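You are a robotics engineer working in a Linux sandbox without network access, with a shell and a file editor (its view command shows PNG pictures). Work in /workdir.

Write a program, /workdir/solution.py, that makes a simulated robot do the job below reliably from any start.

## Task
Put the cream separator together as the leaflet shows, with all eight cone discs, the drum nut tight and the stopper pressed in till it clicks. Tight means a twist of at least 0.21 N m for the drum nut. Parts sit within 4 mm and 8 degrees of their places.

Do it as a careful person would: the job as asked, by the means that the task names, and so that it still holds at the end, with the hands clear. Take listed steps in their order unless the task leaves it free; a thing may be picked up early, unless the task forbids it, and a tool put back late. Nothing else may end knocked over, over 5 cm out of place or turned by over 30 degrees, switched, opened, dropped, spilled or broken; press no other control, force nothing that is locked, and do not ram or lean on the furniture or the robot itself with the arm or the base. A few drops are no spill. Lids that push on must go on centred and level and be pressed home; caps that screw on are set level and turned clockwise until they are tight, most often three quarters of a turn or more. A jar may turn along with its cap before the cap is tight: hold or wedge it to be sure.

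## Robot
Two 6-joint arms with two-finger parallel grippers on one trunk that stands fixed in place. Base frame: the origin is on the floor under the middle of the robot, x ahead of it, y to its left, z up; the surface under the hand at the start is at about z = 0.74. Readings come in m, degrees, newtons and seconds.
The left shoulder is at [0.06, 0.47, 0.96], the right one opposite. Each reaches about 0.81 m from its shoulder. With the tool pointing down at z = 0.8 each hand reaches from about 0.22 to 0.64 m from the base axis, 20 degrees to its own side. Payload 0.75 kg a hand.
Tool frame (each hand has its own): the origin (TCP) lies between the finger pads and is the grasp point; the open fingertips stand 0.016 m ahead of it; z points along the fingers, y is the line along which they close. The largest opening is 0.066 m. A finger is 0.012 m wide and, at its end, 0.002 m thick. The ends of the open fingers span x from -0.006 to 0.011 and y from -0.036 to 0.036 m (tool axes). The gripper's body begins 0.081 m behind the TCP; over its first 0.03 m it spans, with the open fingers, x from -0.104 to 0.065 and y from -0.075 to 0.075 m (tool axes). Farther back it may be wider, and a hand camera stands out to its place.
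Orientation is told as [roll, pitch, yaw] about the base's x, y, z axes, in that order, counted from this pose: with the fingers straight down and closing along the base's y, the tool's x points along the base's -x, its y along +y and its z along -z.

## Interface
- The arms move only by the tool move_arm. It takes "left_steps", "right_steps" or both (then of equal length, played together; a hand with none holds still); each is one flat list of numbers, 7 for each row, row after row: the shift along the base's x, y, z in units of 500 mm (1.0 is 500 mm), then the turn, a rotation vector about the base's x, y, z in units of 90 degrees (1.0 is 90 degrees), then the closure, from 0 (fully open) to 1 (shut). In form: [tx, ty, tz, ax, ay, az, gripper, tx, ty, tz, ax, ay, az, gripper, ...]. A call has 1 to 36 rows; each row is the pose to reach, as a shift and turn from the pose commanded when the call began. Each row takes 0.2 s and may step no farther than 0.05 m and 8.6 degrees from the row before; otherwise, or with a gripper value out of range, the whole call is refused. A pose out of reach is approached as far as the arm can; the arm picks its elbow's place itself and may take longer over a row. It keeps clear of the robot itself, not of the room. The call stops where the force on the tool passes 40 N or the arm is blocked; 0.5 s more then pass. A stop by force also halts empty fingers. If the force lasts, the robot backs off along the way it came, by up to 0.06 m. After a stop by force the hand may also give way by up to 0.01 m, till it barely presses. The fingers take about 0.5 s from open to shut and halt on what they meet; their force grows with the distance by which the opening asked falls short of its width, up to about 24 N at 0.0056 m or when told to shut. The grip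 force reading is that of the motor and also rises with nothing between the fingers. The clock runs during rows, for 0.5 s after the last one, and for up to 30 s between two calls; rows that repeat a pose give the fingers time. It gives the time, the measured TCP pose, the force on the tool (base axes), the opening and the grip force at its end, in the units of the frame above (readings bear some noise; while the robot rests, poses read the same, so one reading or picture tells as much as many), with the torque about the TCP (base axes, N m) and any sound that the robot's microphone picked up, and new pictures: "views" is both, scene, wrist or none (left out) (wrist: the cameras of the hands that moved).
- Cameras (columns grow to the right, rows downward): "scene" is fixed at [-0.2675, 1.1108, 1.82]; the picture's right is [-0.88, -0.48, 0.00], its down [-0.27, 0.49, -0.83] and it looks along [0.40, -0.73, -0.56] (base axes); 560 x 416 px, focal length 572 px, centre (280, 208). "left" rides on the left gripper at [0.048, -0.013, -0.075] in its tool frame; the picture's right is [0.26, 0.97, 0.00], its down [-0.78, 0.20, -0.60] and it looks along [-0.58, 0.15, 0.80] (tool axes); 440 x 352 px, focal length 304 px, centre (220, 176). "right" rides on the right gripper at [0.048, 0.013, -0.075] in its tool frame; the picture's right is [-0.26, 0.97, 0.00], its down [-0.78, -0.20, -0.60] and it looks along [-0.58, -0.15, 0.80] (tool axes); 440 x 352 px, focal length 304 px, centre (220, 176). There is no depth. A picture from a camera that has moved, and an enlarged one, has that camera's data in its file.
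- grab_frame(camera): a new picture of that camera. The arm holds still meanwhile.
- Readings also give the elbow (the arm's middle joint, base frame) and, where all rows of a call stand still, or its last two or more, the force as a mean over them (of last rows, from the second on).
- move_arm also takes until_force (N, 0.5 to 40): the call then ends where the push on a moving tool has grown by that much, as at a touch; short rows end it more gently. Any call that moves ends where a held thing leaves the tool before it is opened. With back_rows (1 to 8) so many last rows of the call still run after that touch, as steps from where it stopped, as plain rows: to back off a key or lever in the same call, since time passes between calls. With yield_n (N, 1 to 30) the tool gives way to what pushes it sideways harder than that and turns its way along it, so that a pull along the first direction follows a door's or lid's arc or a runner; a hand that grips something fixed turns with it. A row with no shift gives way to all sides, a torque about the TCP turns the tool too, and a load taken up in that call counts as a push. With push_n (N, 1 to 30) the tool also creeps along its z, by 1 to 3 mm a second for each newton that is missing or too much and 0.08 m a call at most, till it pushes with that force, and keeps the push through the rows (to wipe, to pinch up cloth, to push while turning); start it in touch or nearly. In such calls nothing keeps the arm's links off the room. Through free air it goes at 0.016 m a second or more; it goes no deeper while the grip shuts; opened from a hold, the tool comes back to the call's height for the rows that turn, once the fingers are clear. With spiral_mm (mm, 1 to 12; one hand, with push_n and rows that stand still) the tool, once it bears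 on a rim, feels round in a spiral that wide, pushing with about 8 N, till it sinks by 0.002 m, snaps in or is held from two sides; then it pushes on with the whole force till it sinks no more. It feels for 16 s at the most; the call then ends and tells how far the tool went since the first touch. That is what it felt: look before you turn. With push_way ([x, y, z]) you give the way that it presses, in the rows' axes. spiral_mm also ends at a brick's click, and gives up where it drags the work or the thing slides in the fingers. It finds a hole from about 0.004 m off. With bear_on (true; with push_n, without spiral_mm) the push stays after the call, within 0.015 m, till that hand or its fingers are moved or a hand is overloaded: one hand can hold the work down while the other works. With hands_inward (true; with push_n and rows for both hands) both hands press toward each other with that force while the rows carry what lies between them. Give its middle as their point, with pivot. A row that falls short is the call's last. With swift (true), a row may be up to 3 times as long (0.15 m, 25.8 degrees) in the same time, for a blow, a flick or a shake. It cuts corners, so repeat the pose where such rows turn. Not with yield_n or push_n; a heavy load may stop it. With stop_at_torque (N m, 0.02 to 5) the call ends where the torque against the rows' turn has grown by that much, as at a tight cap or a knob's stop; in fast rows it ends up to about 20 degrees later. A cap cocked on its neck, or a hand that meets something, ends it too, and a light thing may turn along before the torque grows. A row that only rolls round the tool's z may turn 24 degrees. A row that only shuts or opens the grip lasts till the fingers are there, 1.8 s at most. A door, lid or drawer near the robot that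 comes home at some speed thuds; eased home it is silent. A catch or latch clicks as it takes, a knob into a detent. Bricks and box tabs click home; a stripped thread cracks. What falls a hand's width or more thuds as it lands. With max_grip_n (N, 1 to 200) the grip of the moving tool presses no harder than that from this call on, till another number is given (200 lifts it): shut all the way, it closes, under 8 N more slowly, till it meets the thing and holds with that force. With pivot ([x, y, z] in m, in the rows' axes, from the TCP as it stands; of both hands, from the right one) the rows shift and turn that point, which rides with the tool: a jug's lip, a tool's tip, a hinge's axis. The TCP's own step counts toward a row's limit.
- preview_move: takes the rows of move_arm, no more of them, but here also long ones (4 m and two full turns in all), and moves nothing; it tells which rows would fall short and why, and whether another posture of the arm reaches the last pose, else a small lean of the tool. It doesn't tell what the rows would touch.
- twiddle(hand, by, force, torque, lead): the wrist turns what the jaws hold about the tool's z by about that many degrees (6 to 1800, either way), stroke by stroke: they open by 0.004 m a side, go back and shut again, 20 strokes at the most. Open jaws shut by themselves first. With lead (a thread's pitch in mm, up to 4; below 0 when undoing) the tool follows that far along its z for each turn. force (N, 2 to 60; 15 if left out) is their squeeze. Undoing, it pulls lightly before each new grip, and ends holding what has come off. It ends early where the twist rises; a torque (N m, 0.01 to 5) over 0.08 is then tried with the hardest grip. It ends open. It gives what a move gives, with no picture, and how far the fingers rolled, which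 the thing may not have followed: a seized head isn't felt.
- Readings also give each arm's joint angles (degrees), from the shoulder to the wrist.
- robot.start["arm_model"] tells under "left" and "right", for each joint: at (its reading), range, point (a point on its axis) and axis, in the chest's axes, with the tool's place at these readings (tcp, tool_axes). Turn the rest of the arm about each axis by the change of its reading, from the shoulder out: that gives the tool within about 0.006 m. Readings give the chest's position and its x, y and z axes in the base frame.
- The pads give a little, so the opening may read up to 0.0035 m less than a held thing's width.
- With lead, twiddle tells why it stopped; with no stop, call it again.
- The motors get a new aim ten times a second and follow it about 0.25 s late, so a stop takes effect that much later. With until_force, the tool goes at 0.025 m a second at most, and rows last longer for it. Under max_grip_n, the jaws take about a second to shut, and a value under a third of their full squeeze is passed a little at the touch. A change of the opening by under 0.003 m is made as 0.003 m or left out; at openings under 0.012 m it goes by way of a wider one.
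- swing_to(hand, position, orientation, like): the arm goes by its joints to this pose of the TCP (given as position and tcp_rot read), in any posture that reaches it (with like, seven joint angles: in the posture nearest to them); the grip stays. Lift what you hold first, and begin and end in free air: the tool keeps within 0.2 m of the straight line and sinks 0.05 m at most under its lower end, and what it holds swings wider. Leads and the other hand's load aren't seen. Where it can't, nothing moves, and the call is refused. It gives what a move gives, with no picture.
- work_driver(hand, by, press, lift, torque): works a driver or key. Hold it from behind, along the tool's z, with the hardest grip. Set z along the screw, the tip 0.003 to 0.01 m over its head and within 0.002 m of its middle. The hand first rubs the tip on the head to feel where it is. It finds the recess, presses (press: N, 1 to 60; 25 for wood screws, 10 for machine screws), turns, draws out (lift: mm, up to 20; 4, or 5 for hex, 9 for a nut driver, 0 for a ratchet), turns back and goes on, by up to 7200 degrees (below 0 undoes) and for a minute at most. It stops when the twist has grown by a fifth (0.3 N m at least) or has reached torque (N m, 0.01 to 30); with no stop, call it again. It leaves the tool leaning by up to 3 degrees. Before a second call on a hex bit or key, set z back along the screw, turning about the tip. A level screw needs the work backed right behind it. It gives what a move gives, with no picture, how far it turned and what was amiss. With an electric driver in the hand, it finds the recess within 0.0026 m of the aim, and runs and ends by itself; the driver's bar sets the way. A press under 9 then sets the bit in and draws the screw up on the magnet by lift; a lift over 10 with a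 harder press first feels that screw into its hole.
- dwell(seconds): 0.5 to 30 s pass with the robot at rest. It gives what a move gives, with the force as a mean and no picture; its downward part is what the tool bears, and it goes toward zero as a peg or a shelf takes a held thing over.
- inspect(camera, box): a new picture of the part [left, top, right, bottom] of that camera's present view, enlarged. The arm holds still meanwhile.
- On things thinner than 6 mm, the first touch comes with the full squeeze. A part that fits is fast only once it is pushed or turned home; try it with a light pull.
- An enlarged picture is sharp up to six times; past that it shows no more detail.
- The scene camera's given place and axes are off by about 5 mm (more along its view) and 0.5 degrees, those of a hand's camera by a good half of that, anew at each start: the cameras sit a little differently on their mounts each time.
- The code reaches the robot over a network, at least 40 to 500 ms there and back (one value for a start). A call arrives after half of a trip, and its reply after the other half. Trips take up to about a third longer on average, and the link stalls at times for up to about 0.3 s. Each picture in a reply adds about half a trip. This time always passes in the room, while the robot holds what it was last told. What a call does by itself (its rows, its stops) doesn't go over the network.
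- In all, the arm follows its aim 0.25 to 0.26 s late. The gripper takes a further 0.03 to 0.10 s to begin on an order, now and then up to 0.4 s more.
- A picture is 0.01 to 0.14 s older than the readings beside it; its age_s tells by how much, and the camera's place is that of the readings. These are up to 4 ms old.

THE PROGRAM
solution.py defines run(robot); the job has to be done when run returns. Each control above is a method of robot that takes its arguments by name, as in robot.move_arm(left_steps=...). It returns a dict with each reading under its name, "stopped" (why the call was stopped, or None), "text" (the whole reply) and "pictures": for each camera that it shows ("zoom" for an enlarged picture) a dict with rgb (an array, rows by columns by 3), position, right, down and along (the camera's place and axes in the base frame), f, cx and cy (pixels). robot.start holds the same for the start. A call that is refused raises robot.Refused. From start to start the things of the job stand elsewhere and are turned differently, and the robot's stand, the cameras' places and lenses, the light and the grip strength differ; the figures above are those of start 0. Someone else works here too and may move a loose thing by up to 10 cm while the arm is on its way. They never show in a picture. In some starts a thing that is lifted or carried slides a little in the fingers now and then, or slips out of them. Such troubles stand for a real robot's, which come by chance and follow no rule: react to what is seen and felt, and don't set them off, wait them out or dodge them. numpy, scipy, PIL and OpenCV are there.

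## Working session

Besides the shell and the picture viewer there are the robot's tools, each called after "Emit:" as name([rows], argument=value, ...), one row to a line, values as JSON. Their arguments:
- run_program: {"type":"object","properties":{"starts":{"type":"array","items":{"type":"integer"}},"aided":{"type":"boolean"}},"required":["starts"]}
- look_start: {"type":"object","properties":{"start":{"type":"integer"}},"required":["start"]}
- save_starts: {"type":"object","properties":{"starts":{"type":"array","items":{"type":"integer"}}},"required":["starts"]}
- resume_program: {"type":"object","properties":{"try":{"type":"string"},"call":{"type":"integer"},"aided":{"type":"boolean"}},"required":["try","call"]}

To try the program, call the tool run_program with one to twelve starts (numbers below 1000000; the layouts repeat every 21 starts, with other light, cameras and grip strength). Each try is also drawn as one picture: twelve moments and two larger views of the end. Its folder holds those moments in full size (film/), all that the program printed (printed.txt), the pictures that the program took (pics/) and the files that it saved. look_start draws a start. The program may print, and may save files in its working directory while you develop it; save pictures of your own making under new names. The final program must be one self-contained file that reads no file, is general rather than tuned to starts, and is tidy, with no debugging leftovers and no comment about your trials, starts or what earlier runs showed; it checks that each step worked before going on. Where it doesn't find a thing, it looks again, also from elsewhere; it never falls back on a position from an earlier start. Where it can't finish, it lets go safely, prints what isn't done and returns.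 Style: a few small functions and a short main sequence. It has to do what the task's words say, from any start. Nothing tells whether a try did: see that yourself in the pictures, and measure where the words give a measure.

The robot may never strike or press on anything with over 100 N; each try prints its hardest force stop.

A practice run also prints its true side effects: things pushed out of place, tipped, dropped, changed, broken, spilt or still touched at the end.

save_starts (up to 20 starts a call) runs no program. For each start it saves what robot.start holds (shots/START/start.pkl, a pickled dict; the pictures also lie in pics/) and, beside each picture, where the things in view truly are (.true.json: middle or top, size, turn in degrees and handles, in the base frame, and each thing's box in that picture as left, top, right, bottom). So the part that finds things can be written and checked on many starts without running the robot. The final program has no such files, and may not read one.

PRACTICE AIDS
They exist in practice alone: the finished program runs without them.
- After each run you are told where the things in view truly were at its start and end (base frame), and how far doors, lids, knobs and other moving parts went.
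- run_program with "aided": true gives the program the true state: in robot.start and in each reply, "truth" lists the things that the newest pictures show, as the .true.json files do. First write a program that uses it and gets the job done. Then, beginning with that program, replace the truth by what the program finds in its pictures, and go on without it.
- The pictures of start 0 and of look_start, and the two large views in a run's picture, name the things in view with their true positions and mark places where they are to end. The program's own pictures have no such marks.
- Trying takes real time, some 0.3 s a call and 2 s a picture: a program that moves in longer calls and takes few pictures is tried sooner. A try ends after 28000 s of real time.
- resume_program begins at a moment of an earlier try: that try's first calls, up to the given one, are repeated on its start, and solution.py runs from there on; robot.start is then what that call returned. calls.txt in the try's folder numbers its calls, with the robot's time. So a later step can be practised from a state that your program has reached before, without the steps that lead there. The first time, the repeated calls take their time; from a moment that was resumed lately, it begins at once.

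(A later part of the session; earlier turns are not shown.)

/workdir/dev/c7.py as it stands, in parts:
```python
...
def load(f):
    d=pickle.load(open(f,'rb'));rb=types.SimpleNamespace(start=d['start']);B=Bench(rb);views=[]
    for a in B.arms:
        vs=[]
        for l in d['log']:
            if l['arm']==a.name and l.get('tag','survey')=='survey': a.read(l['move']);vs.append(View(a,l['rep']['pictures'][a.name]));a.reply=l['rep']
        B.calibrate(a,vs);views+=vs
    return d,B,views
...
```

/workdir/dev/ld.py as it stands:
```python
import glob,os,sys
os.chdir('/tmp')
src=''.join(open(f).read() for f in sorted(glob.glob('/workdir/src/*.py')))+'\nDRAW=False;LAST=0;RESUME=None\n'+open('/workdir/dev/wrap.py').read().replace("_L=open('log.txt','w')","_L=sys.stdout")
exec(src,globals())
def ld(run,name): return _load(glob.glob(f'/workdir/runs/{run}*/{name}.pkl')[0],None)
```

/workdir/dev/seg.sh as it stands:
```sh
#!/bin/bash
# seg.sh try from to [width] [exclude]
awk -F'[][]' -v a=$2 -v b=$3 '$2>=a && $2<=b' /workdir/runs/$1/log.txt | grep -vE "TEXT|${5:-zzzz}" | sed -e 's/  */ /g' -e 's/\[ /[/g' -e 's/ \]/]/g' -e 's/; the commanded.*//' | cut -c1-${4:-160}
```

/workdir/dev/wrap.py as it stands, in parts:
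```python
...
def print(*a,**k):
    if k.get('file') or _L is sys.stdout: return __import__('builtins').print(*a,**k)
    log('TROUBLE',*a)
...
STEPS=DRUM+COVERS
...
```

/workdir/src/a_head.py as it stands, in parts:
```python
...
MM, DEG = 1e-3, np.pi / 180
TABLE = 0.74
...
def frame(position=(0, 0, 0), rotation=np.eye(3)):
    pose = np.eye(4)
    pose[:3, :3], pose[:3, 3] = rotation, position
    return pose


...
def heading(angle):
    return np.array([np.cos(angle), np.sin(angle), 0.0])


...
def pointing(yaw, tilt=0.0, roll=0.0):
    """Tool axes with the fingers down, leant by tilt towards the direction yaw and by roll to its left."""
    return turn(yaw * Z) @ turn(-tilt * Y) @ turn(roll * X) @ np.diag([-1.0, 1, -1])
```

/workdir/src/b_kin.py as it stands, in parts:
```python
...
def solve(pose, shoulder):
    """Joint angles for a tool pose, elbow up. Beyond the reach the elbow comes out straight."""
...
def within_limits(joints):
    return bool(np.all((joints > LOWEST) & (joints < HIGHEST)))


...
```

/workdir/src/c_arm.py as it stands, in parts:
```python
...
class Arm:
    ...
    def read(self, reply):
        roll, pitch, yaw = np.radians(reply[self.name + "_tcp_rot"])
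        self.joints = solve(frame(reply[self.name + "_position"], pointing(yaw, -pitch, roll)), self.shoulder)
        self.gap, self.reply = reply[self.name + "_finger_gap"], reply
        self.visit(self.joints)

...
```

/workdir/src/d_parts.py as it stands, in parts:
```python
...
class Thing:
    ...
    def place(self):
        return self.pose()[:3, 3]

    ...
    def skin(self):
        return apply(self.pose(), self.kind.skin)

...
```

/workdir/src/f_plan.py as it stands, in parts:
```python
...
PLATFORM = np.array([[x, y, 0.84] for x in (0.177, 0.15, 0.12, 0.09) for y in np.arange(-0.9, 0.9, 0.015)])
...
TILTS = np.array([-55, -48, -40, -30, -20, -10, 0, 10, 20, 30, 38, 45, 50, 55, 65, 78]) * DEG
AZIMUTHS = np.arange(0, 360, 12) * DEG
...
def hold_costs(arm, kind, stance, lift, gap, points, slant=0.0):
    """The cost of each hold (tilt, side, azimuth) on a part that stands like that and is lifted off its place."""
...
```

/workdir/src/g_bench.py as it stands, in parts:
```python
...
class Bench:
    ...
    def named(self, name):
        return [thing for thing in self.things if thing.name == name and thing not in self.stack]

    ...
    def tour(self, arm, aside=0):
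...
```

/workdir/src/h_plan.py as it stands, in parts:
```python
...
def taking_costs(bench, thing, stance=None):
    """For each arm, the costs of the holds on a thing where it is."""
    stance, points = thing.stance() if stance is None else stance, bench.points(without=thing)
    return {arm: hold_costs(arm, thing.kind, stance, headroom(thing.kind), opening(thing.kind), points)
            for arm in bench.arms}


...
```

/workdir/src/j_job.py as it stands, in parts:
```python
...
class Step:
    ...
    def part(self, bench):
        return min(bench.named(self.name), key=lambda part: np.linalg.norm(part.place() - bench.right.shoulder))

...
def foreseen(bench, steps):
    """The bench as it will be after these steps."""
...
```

View /tmp/m.png

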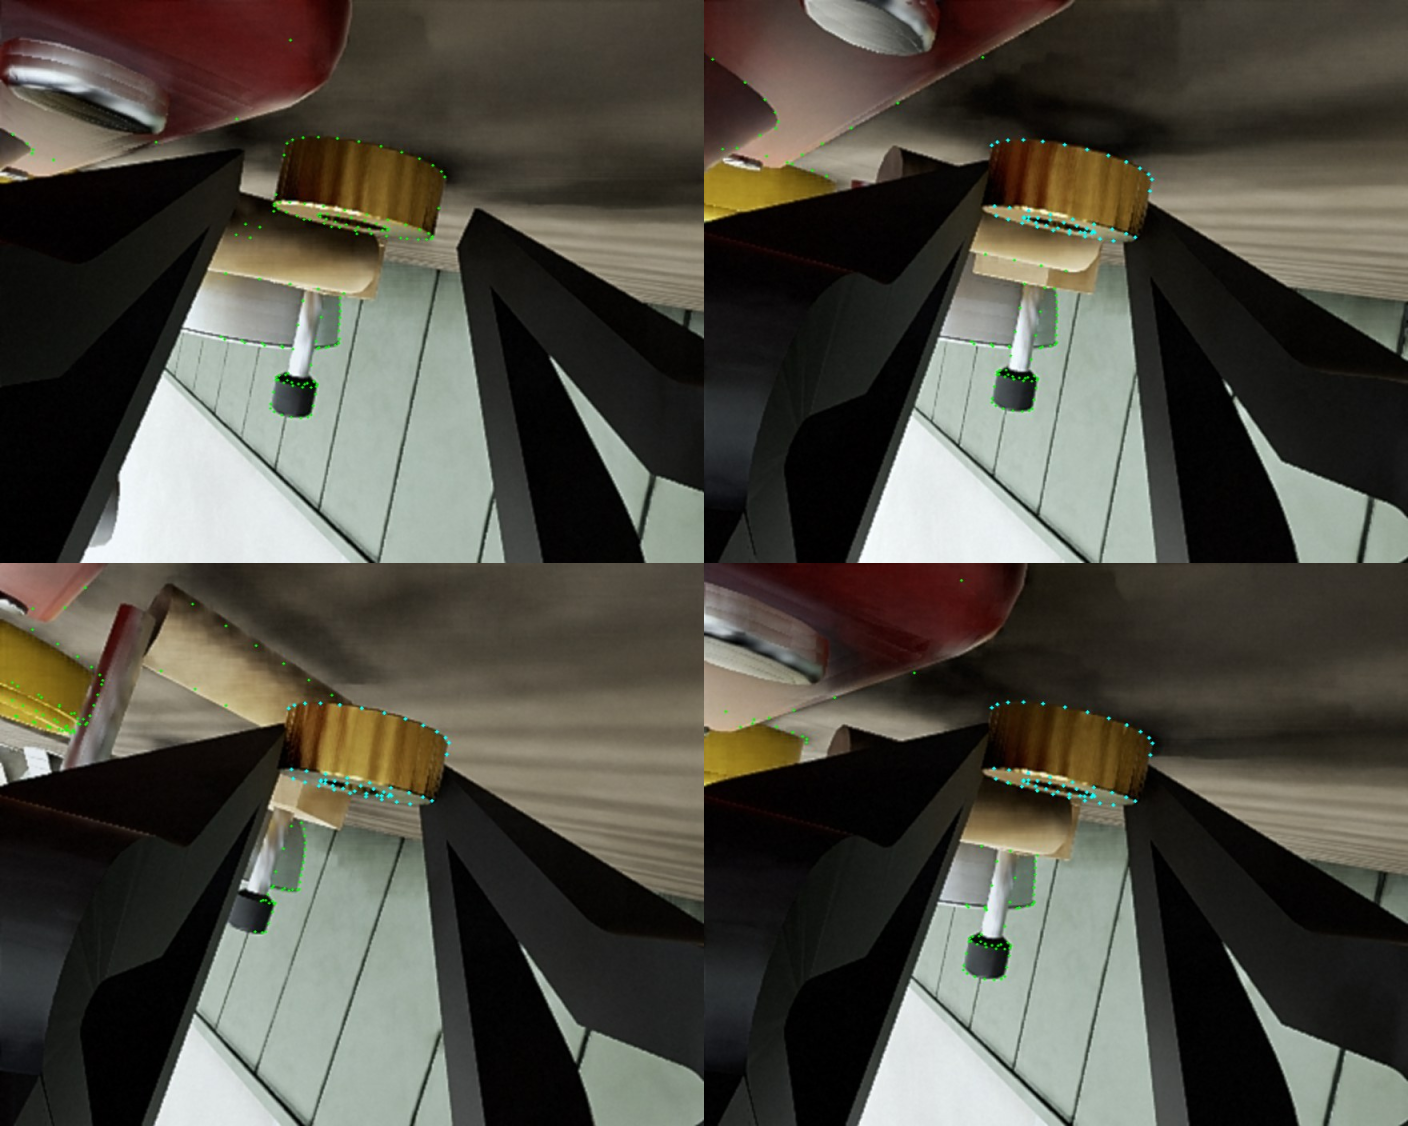

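```bash
cd /workdir; dev/seg.sh 042_start12 46 130 170 | head -90
```

```text
[46] housing [0.5262, -0.2068, 0.7399] 0
[46] bowl [0.6717, -0.6396, 0.7393] 0
[46] skim milk spout [0.338, -0.4163, 0.7397] -87
[46] cream spout [0.4901, -0.3885, 0.7393] -75
[46] float chamber [0.3805, -0.6412, 0.7396] 0
[46] drum base [0.3112, -0.1563, 0.7398] 0
[46] drum hood [0.5306, 0.2507, 0.7398] 0
[46] sealing ring [0.3754, -0.2675, 0.7516] 0
[46] bar [0.375, -0.2671, 0.74] 176
[46] disc carrier [0.616, 0.0789, 0.7402] 0
[46] necked disc [0.5548, -0.0492, 0.7398] 0
[46] cone disc [0.3281, 0.059, 0.7625] 0
[46] peg [0.3287, 0.0592, 0.74] 0
[46] cone disc [0.3302, -0.0267, 0.7626] 0
[46] peg [0.3306, -0.0267, 0.74] 0
[46] cone disc [0.4155, -0.0246, 0.7629] 0
[46] peg [0.4159, -0.0247, 0.74] 0
[46] cone disc [0.4136, 0.0609, 0.7628] 0
[46] peg [0.4139, 0.0608, 0.74] 0
[46] cone disc [0.3258, 0.1452, 0.7623] 0
[46] peg [0.3261, 0.1453, 0.74] 0
[46] cone disc [0.4114, 0.1469, 0.7625] 0
[46] peg [0.4116, 0.1468, 0.74] 0
[46] cone disc [0.4097, 0.2322, 0.7624] 0
[46] peg [0.4098, 0.2321, 0.74] 0
[46] cone disc [0.3244, 0.2304, 0.7622] 0
[46] peg [0.3244, 0.2304, 0.74] 0
[46] float [0.7208, -0.2832, 0.7399] 0
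[46] stopper [0.6781, -0.3788, 0.7444] 0
[46] block [0.6781, -0.3788, 0.74] 0
[46] drum nut [0.6935, -0.1502, 0.7399] 0
[46] CHECKPOINT 0 161s
[46] STEP 0 drum base
[46] MOVE stopper [0.678, -0.379, 0.744] right cost 13.3 tilt 38 side 1 az 324 24 to mark [0.708, -0.176]
[47] grip 66.0 -> 66.1 0.1 moved [-2.5 -0.2 -0.]
[49] go right [17. 45. 62. -33. 55. 69.] err [1.7 -3.9 3.2] 3.5s
[50] look r free sup 0.66/187 ch [-0.7 1. -0.6 -0.1 -0. -0.1] stopper rel [151.2 -170.9 3.8] lean [-0. 0.1] | 
[51] straight to z 124.9 err [0.3 -1.1 0.8] F [0.9, -0.5, 4.3] gap 38.9 
[56] settle [0.2 -1.1 0.8] -> [0.5 -0.1 -0.4] rot [-0.1 -0.4 -0.7] calls 5 F [-1.3, -1.7, 0.4]
[57] straight to z 102.9 err [-0.4 1.2 3.1] F [2.5, 1.9, 3.1] gap 38.9 
[58] settle [-0.4 1.3 3.1] -> [0.1 0.2 -0.4] rot [-0.2 -0.2 0.3] calls 1 F [2.4, 1.5, 4.1]
[59] look r free sup 0.56/311 ch [0.4 0.1 -0.2 0.2 0.1 1.6] stopper rel [151.6 -170.9 3.6] lean [0.1 -0.] | 
[59] settle [-0.5 0.1 0.1] -> [-0.5 0.1 0.1] rot [-0.4 -0.3 0.4] calls 0 F [1.5, 0.9, 2.4]
[60] grip 0.0 -> 22.3 33.0 moved [-0.3 -0.4 -0.7]
[62] look r held sup 0.68/202 ch [-0.3 0.7 -0.5 -0.4 -0.3 0.1] stopper rel [150.1 -172.1 51.9] lean [0.2 0.] | 
[63] go right [24. 59. 38. 3. 46. -1.] err [0.7 -0.4 4.2] 2.7s
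[64] look r held sup 0.61/207 ch [-3.1 -1.1 3. 0.6 -2.1 -0.2] stopper rel [187.4 31.9 36.3] lean [-2.6 -0.3] | 
[65] straight to z 116.9 err [-0.2 1.4 0.1] F [-17.0, -6.4, 1.9] gap 22.3 foot 18.6
[67] settle [0.2 2. 0.] -> [-1.6 -2.5 0.4] rot [-0.3 0.3 -0.8] calls 2 F [-23.7, -10.2, 0.5]
[68] straight to z 108.5 err [-1.8 -0.5 -5.2] F [-18.6, -7.3, 2.1] gap 22.3 foot 4.7
[73] settle [-3. -1. 0.7] -> [0.1 1.9 2.1] rot [0.6 0.3 -0.2] calls 5 F [-16.6, -5.9, 1.0]
[74] straight to z 102.5 err [2.1 -4. -2.] F [15.9, 8.4, -4.7] gap 22.3 foot 2.1
[75] straight to z 102.5 err [-0.7 2.2 3.6] F [-22.3, -12.0, 1.6] gap 22.3 foot 7.6
[76] straight to z 131.9 err [-1. 1.7 -2.8] F [-4.9, -1.7, -5.1] gap 22.3 foot 30.6
[78] look r held sup 0.75/211 ch [-0.6 0. 0.8 -0. -0.3 -0.] stopper rel [138.2 79.5 46.9] lean [0.4 0.1] | 
[79] go right [16. 44. 60. -29. 58. 65.] err [0.7 1.7 4.] 2.6s
[80] look r held sup 0.67/207 ch [1.5 0.4 -1.3 -0.2 1. 0.1] stopper rel [151.9 -169.6 59.9] lean [0.6 -0.7] | 
[81] straight to z 139.6 err [0.5 -1.5 -0.3] F [-1.5, -0.1, 3.4] gap 22.3 foot 40.7
[82] look r held sup 0.66/205 ch [3. 0.5 -2.6 -0.3 2.1 0.] stopper rel [149.2 -170.4 40.5] lean [1.5 -1.7] | 
[84] settle [-2.7 1.5 1.8] -> [-0.1 0.4 -0.4] rot [0.1 0.6 -0.4] calls 2 F [3.6, 1.1, 2.2]
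[84] settle [-0.1 0.4 0.] -> [-0.1 0.4 0.] rot [0.1 0.6 -0.4] calls 0 F [3.6, 1.1, 2.2]
[85] straight to z 124.6 err [3.4 -0.8 7.3] F [11.6, 3.8, 8.2] gap 22.3 foot 33.6
[87] settle [5.1 -2.1 0.] -> [0.3 0.4 -0.1] rot [-1.1 -0.6 -0.2] calls 2 F [5.8, 2.4, 5.7]
[88] straight to z 119.9 err [1.6 -0.7 11.7] F [-2.8, -0.4, 12.3] gap 22.3 foot 33.3
[90] look r held sup 0.72/206 ch [-0.2 -0.2 -0.5 0.1 -0.1 -0.1] stopper rel [155.5 -173.6 33.9] lean [-0.9 0.1] | 
[91] straight to z 138.8 err [-2.6 -0.7 -6.5] F [0.1, -0.7, -5.8] gap 22.3 foot 34.4
[92] look r held sup 0.69/206 ch [-1.7 0.4 1.3 -0.2 -1.5 0.1] stopper rel [149.9 -172.7 35.] lean [-0.5 0.2] | 
[98] settle [-2. -0.7 -3.] -> [0.1 1. 4.] rot [-0.2 -0.6 0.1] calls 6 F [4.7, 0.7, -4.3]
[100] settle [0.1 1. 0.] -> [1.3 -0.1 1.2] rot [-0.1 -1. -0.7] calls 2 F [6.1, 1.6, -4.6]
[101] straight to z 129.0 err [-0.5 1.3 2.7] F [-13.9, -4.1, 3.6] gap 22.3 foot 33.9
[103] settle [-0. 1.3 -0.] -> [1.7 0.5 0.] rot [0.2 -0.4 -0.] calls 2 F [-2.3, 0.5, 4.0]
[104] straight to z 119.8 err [4. -1.3 11.9] F [0.8, 1.1, 10.9] gap 22.3 foot 34.0
[106] look r held sup 0.61/199 ch [6.6 0.2 -4.4 -0.2 5.7 0.] stopper rel [152. -169.2 33.3] lean [3. -3.2] | 
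[107] straight to z 139.2 err [-3.7 -1.6 -10.] F [17.4, 6.6, -4.2] gap 22.3 foot 30.7
[108] look r held sup 0.71/206 ch [-3.9 -0.4 2.1 0.3 -3.3 -0.1] stopper rel [149.3 -175.4 31.7] lean [-1.4 1.6] | 
[114] settle [-3.6 -3.5 -6.] -> [-0.8 0.4 -0.5] rot [1.3 -0.8 1.8] calls 6 F [10.1, 3.2, -5.6]
[116] settle [-0.8 0.4 0.] -> [1.3 -0.1 1.6] rot [1. -1. 2.4] calls 2 F [14.1, 5.1, -4.4]
[117] straight to z 124.4 err [2.5 -3.1 6.9] F [-14.7, -5.5, 4.6] gap 22.3 foot 33.7
[119] settle [3.8 -3.3 0.] -> [0.5 -0.8 -0.1] rot [-0.4 -0.1 -0.1] calls 2 F [-11.5, -4.0, 4.2]
[120] straight to z 119.3 err [3.4 -1.6 11.7] F [-0.8, -0.4, 10.0] gap 22.3 foot 33.5
[122] look r held sup 0.62/208 ch [-5.8 -1.1 5.9 0.6 -3.7 -0.1] stopper rel [165. -180.3 33.1] lean [-4. 3.] | 
[123] straight to z 139.5 err [-2.3 3.6 -6.2] F [-1.8, 0.2, -5.8] gap 22.3 foot 34.5
[124] look r held sup 0.64/211 ch [1. 0.2 -1.4 -0. 0.2 0.1] stopper rel [149. -166.4 35.6] lean [0.5 -0.8] | 
[125] settle [-2. 4.7 -2.1] -> [0.1 0.6 0.4] rot [-0.2 0.3 0.5] calls 1 F [2.2, 1.3, -5.4]
[125] settle [0.1 0.6 0.] -> [0.1 0.6 0.] rot [-0.2 0.3 0.5] calls 0 F [2.2, 1.3, -5.4]
[126] straight to z 124.4 err [3.6 -1.3 6.8] F [4.3, 2.2, 7.2] gap 22.3 foot 33.0
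[128] settle [5.3 -1.9 0.] -> [-0.4 0.5 -0.] rot [0.4 0.1 -0.2] calls 2 F [-6.0, -1.7, 7.4]
[129] straight to z 119.3 err [3. -2.1 11.5] F [-0.9, -0.9, 14.2] gap 22.3 foot 32.6
```

```bash
cd /workdir; dev/seg.sh 042_start17 46 125 170 | head -70
```

```text
[46] housing [0.527, -0.2016, 0.74] 0
[46] bowl [0.6116, -0.6302, 0.7396] 0
[46] skim milk spout [0.3251, -0.4029, 0.7397] -79
[46] cream spout [0.5041, -0.3957, 0.7394] -59
[46] float chamber [0.4066, -0.63, 0.7397] 0
[46] drum base [0.3972, -0.1605, 0.7399] 0
[46] drum hood [0.5424, 0.1955, 0.7395] 0
[46] sealing ring [0.3745, -0.2849, 0.7517] 0
[46] bar [0.3739, -0.2847, 0.7401] 7
[46] disc carrier [0.6291, 0.0336, 0.7402] 0
[46] necked disc [0.6921, -0.1429, 0.7398] 0
[46] cone disc [0.3193, 0.004, 0.7626] 0
[46] peg [0.3195, 0.0039, 0.74] 0
[46] cone disc [0.4049, 0.0076, 0.7626] 0
[46] peg [0.4051, 0.0076, 0.74] 0
[46] cone disc [0.3937, 0.2654, 0.7623] 0
[46] peg [0.394, 0.2655, 0.74] 0
[46] cone disc [0.3081, 0.2619, 0.7622] 0
[46] peg [0.3081, 0.2621, 0.74] 0
[46] cone disc [0.4013, 0.0936, 0.7626] 0
[46] peg [0.4014, 0.0936, 0.74] 0
[46] cone disc [0.3116, 0.1763, 0.7622] 0
[46] peg [0.3116, 0.1764, 0.74] 0
[46] cone disc [0.3155, 0.0902, 0.7622] 0
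[46] peg [0.3155, 0.0902, 0.74] 0
[46] cone disc [0.3974, 0.1797, 0.7623] 0
[46] peg [0.3973, 0.1797, 0.74] 0
[46] float [0.6327, 0.18, 0.7399] 0
[46] stopper [0.7193, -0.3767, 0.7445] 0
[46] block [0.7193, -0.3767, 0.74] 0
[46] drum nut [0.6853, -0.2501, 0.7399] 0
[46] CHECKPOINT 0 197s
[46] STEP 0 drum base
[46] MOVE stopper [0.719, -0.377, 0.745] right cost 12.4 tilt 45 side 1 az 48 36 to mark [0.706, -0.167]
[47] grip 66.0 -> 66.1 0.1 moved [-2.7 0.8 -0.7]
[49] go right [-2. 52. 53. 45. 53. -68.] err [0.6 -2.1 1.1] 3.1s
[50] look r free sup 0.71/199 ch [-0.9 -0.3 -0.4 0.1 -0.2 -2.4] stopper rel [191.4 -175.4 4.1] lean [-0.2 -0.1] | 
[51] straight to z 124.9 err [1. -0. 2.] F [-6.6, -1.1, 1.8] gap 39.1 
[56] settle [1.1 -0. 2.] -> [-0.5 -0.2 -1.] rot [-0.1 0.7 0.] calls 5 F [-14.6, -0.5, -0.3]
[57] straight to z 102.9 err [0.4 0.8 2.5] F [2.8, -0.2, 3.2] gap 39.1 
[58] settle [0.4 0.8 2.5] -> [-0.2 0.8 -0.7] rot [0.1 -0.2 0.3] calls 1 F [2.4, 0.6, 3.5]
[59] look r free sup 0.62/290 ch [0.7 0.7 0. 0.2 -0.1 1.] stopper rel [192.1 -174.7 4.2] lean [-0.3 -0.3] | 
[59] settle [-0.4 0.2 -0.4] -> [-0.4 0.2 -0.4] rot [-0.1 -0.2 0.1] calls 0 F [2.2, -0.7, 4.2]
[60] grip 0.0 -> 22.3 32.9 moved [0.8 -0.3 -0.5]
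[62] look r held sup 0.61/204 ch [4.6 0.5 -2.4 -0.5 4.8 0.3] stopper rel [187.9 -178.3 50.1] lean [3.7 3.] | 
[63] go right [22. 50. 55. 24. 29. -28.] err [0.1 -2. 3.2] 2.1s
[64] look r held sup 0.58/199 ch [0.7 0.5 -0.6 -0.3 0.7 0.] stopper rel [177.3 32.1 61.6] lean [1. 0.4] | 
[65] straight to z 144.2 err [2.7 -1.2 0.9] F [1.8, -0.4, 2.9] gap 22.3 foot 45.8
[67] settle [3.1 -1.3 0.] -> [1.9 -1.4 -3.3] rot [-0.7 -0.3 0.6] calls 2 F [-0.5, -2.0, 2.1]
[68] straight to z 129.8 err [-0.9 1.4 1.7] F [3.2, 0.8, 3.9] gap 22.3 foot 32.2
[70] settle [-1.4 2.2 0.] -> [-3.9 -2.3 -4.9] rot [-0.6 0.8 0.1] calls 2 F [-16.1, -6.4, 1.5]
[71] straight to z 126.8 err [0.7 0.7 3.] F [-8.2, -2.6, 2.8] gap 22.3 foot 30.4
[74] settle [1.7 0.6 9.] -> [0.2 -0.1 0.3] rot [-0.3 0.4 -0.3] calls 3 F [-17.8, -6.6, 2.4]
[75] straight to z 120.8 err [0. -1.1 -1.1] F [15.7, 6.3, -4.7] gap 22.3 foot 20.3
[76] straight to z 120.8 err [-2.7 3.9 -0.5] F [18.1, 9.8, -5.7] gap 22.3 foot 20.9
[77] straight to z 159.2 err [0.4 0.1 0.6] F [5.8, 2.2, -6.4] gap 22.3 foot 60.4
[79] look r held sup 0.82/202 ch [-7. -1.7 4.7 1.2 -6.6 -0.4] stopper rel [156.2 89.9 84.8] lean [-6.5 -2.7] | 
[80] go right [-2. 51. 51. 43. 55. -66.] err [-0.1 0.8 1.] 2.3s
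[81] look r held sup 0.62/202 ch [6.8 1.1 -4.5 -0.6 5.9 0.4] stopper rel [186.4 -179.3 55.2] lean [4.2 3.8] | 
[82] straight to z 140.4 err [-0.8 1.4 -2.2] F [20.9, -0.5, -4.6] gap 22.3 foot 38.7
[83] look r held sup 0.61/202 ch [0.4 0.7 -0.5 -0.3 0.6 0.5] stopper rel [190. -173.8 38.9] lean [1.1 -0.] | 
[85] settle [-2.3 1.3 0.9] -> [-0.4 -0.2 -0.5] rot [-0.3 0.2 -0.1] calls 2 F [14.0, -0.1, -3.7]
[85] settle [-0.4 -0.2 0.] -> [-0.4 -0.2 0.] rot [-0.3 0.2 -0.1] calls 0 F [14.0, -0.1, -3.7]
[86] straight to z 124.8 err [1.6 -1.7 6.7] F [4.7, -0.6, 4.8] gap 22.3 foot 32.2
[88] settle [2.6 -1.2 0.] -> [0.3 -2.3 -0.2] rot [0.2 -0.4 0.7] calls 2 F [1.1, -0.8, 4.3]
[89] straight to z 120.3 err [2.5 -1. 11.] F [5.5, -2.1, 7.8] gap 22.3 foot 32.1
[91] look r held sup 0.65/204 ch [-0.3 -0.5 -0.3 0.2 -0.1 -0.1] stopper rel [196.2 -174.7 32.6] lean [-0.9 -0.9] | 
[92] straight to z 138.6 err [-1.6 -1.2 -3.3] F [-0.9, -0.2, -6.2] gap 22.3 foot 36.3
[93] look r held sup 0.64/204 ch [0.1 -0.2 0.2 0.1 0.1 -0.1] stopper rel [190.4 -178.2 36.6] lean [0.3 1.2] | 
[99] settle [-1.8 -3.1 -0.1] -> [-1.8 -0.5 1.8] rot [-1. 1.1 -1.] calls 6 F [4.0, -0.9, -5.5]
```

```bash
cd /workdir; cat > dev/cage.py <<'E'
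exec(open('/workdir/dev/ld.py').read())
log=lambda *a:0
for tr in sys.argv[1:]:
    b=ld(tr,'ck_0')[0];print('==',tr,flush=True)
    hood=b.named('drum hood')[0]
    tk=taking_costs(b,hood);print('  hood take',{a.name:round(c.min(),1) for a,c in tk.items()})
    for index,step in enumerate(STEPS):
        if step.name not in('disc carrier','necked disc','drum nut','float'): continue
        t=step.part(b);later=foreseen(b,STEPS[:index])
        now={a.name[0]:round(c.min(),1) for a,c in taking_costs(b,t).items()};lat={a.name[0]:round(c.min(),1) for a,c in taking_costs(later,t).items()}
        if min(*now.values(),*lat.values())<5: continue
        print('  ',t.name,t.place()[:2].round(3).tolist(),'now',now,'later',lat)
        widening,rise=np.diff(t.kind.profile,axis=0).T
        radius,level=t.kind.profile[np.argmax(rise*(widening==0))];level+=6*MM
        pts=np.vstack([PLATFORM]+[o.skin() for o in b.things if o not in(t,hood)])
        low=pts[(pts[:,2]>TABLE+level-3*MM)&(pts[:,2]<TABLE+level+50*MM)]
        res={a:[] for a in b.arms}
        for az in AZIMUTHS[::3]:
            c=t.place()+(32*MM-radius-4*MM)*heading(az);c[2]=TABLE+level
            free=np.linalg.norm(low[:,:2]-c[:2],axis=1).min()-34.5*MM
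            if free<1*MM: continue
            for a in b.arms:
                cs=hold_costs(a,hood.kind,frame(c),0.025,0.038,pts)
                i,j,k=np.unravel_index(cs.argmin(),cs.shape);res[a].append((round(cs.min(),1),round(az/DEG),round(TILTS[i]/DEG),round(AZIMUTHS[k]/DEG),round(free/MM)))
        for a in b.arms: print('      cage',a.name,sorted(res[a])[:2])
E
python3 dev/cage.py 042_start3 042_start10 042_start12 042_start17 029_start36 042_start6 042_start2 029_start34 029_start35 2>&1 | sed 's/np.float64//g'
```

```text
== 042_start3
  hood take {'right': (inf), 'left': (0.2)}
   drum nut [0.641, -0.046] now {'r': (inf), 'l': (inf)} later {'r': (inf), 'l': (inf)}
      cage right [((21.2), 36, 50, 12, 33), ((47.5), 72, 50, 12, 30)]
      cage left [((inf), 0, -55, 0, 31), ((inf), 36, -55, 0, 33)]
== 042_start10
  hood take {'right': (inf), 'left': (0.1)}
   drum nut [0.582, -0.018] now {'r': (inf), 'l': (inf)} later {'r': (inf), 'l': (61.9)}
      cage right []
      cage left []
== 042_start12
  hood take {'right': (inf), 'left': (0.1)}
   drum nut [0.693, -0.15] now {'r': (inf), 'l': (inf)} later {'r': (inf), 'l': (inf)}
      cage right [((3.2), 324, 38, 24, 25), ((3.9), 288, -40, 228, 18)]
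      cage left [((inf), 0, -55, 0, 32), ((inf), 36, -55, 0, 36)]
== 042_start17
  hood take {'right': (inf), 'left': (0.1)}
   necked disc [0.692, -0.143] now {'r': (inf), 'l': (inf)} later {'r': (inf), 'l': (inf)}
      cage right [((2.0), 288, 38, 24, 23), ((2.4), 36, 45, 24, 45)]
      cage left [((inf), 0, -55, 0, 40), ((inf), 36, -55, 0, 45)]
== 029_start36
  hood take {'right': (0.4), 'left': (1.1)}
   drum nut [0.682, -0.311] now {'r': (inf), 'l': (inf)} later {'r': (inf), 'l': (inf)}
      cage right [((1.0), 324, 20, 0, 1), ((1.3), 0, 20, 12, 3)]
      cage left [((inf), 0, -55, 0, 3), ((inf), 324, -55, 0, 1)]
== 042_start6
  hood take {'right': (inf), 'left': (0.1)}
   disc carrier [0.586, -0.082] now {'r': (inf), 'l': (inf)} later {'r': (inf), 'l': (inf)}
      cage right [((1.5), 252, -20, 252, 13), ((1.5), 288, -20, 192, 13)]
      cage left [((2.5), 108, 55, 300, 47), ((2.5), 144, 55, 300, 41)]
== 042_start2
  hood take {'right': (inf), 'left': (0.1)}
   drum nut [0.634, -0.148] now {'r': (6.1), 'l': (inf)} later {'r': (6.7), 'l': (inf)}
      cage right [((1.1), 144, -20, 228, 8), ((1.2), 0, 30, 0, 7)]
      cage left [((inf), 0, -55, 0, 7), ((inf), 36, -55, 0, 13)]
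== 029_start34
  hood take {'right': (2.2), 'left': (0.7)}
== 029_start35
  hood take {'right': (inf), 'left': (0.2)}
```

```bash
cd /workdir; cat > /tmp/t2.py <<'E'
exec(open('/workdir/dev/ld.py').read())
import pickle
st=pickle.load(open('/workdir/runs/042_start3/tour.pkl','rb'))[0]
for j in st['arm_model']['left']['joints'] if isinstance(st['arm_model']['left'],dict) and 'joints' in st['arm_model']['left'] else [st['arm_model']['left']]: print(j)
b=ld('042_start3','ck_0')[0];arm=b.left
print(b.belief.mean[arm.zero]/DEG)
for h in (9,73,80,95):
  for tilt in (45,50,55,60,65,70,78):
    best=0
    for r in np.arange(0.68,0.82,0.002):
        az=-41*DEG
        j=solve(frame(arm.shoulder*[1,1,0]+r*heading(az)+(TABLE+h*MM)*Z,pointing(az,tilt*DEG)),arm.shoulder)
        if within_limits(j): best=r;jj=j
    print(h,tilt,round(best,3),(jj/DEG).round())
E
python3 /tmp/t2.py
```

```text
{'at': [40.31, 6.71, 0.0, 84.58, 0.01, 89.92, 40.16], 'range': [[-175.0, 175.0], [-104.0, 70.0], [0.0, 0.0], [2.0, 178.0], [-175.0, 175.0], [-105.0, 126.0], [-175.0, 175.0]], 'point': [[0.06, 0.47, -0.048], [0.06, 0.47, 0.0], [0.06, 0.47, 0.0], [0.1318, 0.4091, 0.291], [0.2843, 0.2797, 0.2865], [0.3605, 0.215, 0.2843], [0.3588, 0.2165, 0.1795]], 'axis': [[0.0, 0.0, -1.0], [0.6469, 0.7625, 0.0], [0.0, 0.0, 0.0], [0.6469, 0.7625, 0.0], [-0.7624, 0.6468, 0.0224], [0.6469, 0.7625, -0.0001], [0.0162, -0.0135, 0.9998]], 'slides': [False, False, False, False, False, False, False], 'tcp': [0.3574, 0.2177, 0.0846], 'tool_axes': [[-0.9999, 0.0018, 0.0154], [0.002, 0.9999, 0.0135], [-0.0154, 0.0135, -0.9998]]}
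[-0.1  0.2  0.   1.8  1.6 -0.7]
9 45 0.712 [-41.  67.  48.   0.  19.  -0.]
9 50 0 [-41.  67.  48.   0.  19.  -0.]
9 55 0 [-41.  67.  48.   0.  19.  -0.]
9 60 0 [-41.  67.  48.   0.  19.  -0.]
9 65 0 [-41.  67.  48.   0.  19.  -0.]
9 70 0 [-41.  67.  48.   0.  19.  -0.]
9 78 0 [-41.  67.  48.   0.  19.  -0.]
73 45 0.734 [-41.  67.  35.  -0.  32.  -0.]
73 50 0.742 [-41.  67.  38.  -0.  25.   0.]
73 55 0.75 [-41.  68.  40.  -0.  17.   0.]
73 60 0 [-41.  68.  40.  -0.  17.   0.]
73 65 0 [-41.  68.  40.  -0.  17.   0.]
73 70 0 [-41.  68.  40.  -0.  17.   0.]
73 78 0 [-41.  68.  40.  -0.  17.   0.]
80 45 0.736 [-41.  68.  33.  -0.  34.   0.]
80 50 0.744 [-41.  67.  37.  -0.  26.  -0.]
80 55 0.752 [-41.  68.  38.   0.  19.  -0.]
80 60 0 [-41.  68.  38.   0.  19.  -0.]
80 65 0 [-41.  68.  38.   0.  19.  -0.]
80 70 0 [-41.  68.  38.   0.  19.  -0.]
80 78 0 [-41.  68.  38.   0.  19.  -0.]
95 45 0.736 [-41.  66.  33.  -0.  36.   0.]
95 50 0.748 [-41.  68.  33.   0.  29.  -0.]
95 55 0.756 [-41.  68.  35.   0.  22.   0.]
95 60 0.762 [-41.  68.  38.   0.  14.   0.]
95 65 0 [-41.  68.  38.   0.  14.   0.]
95 70 0 [-41.  68.  38.   0.  14.   0.]
95 78 0 [-41.  68.  38.   0.  14.   0.]
```

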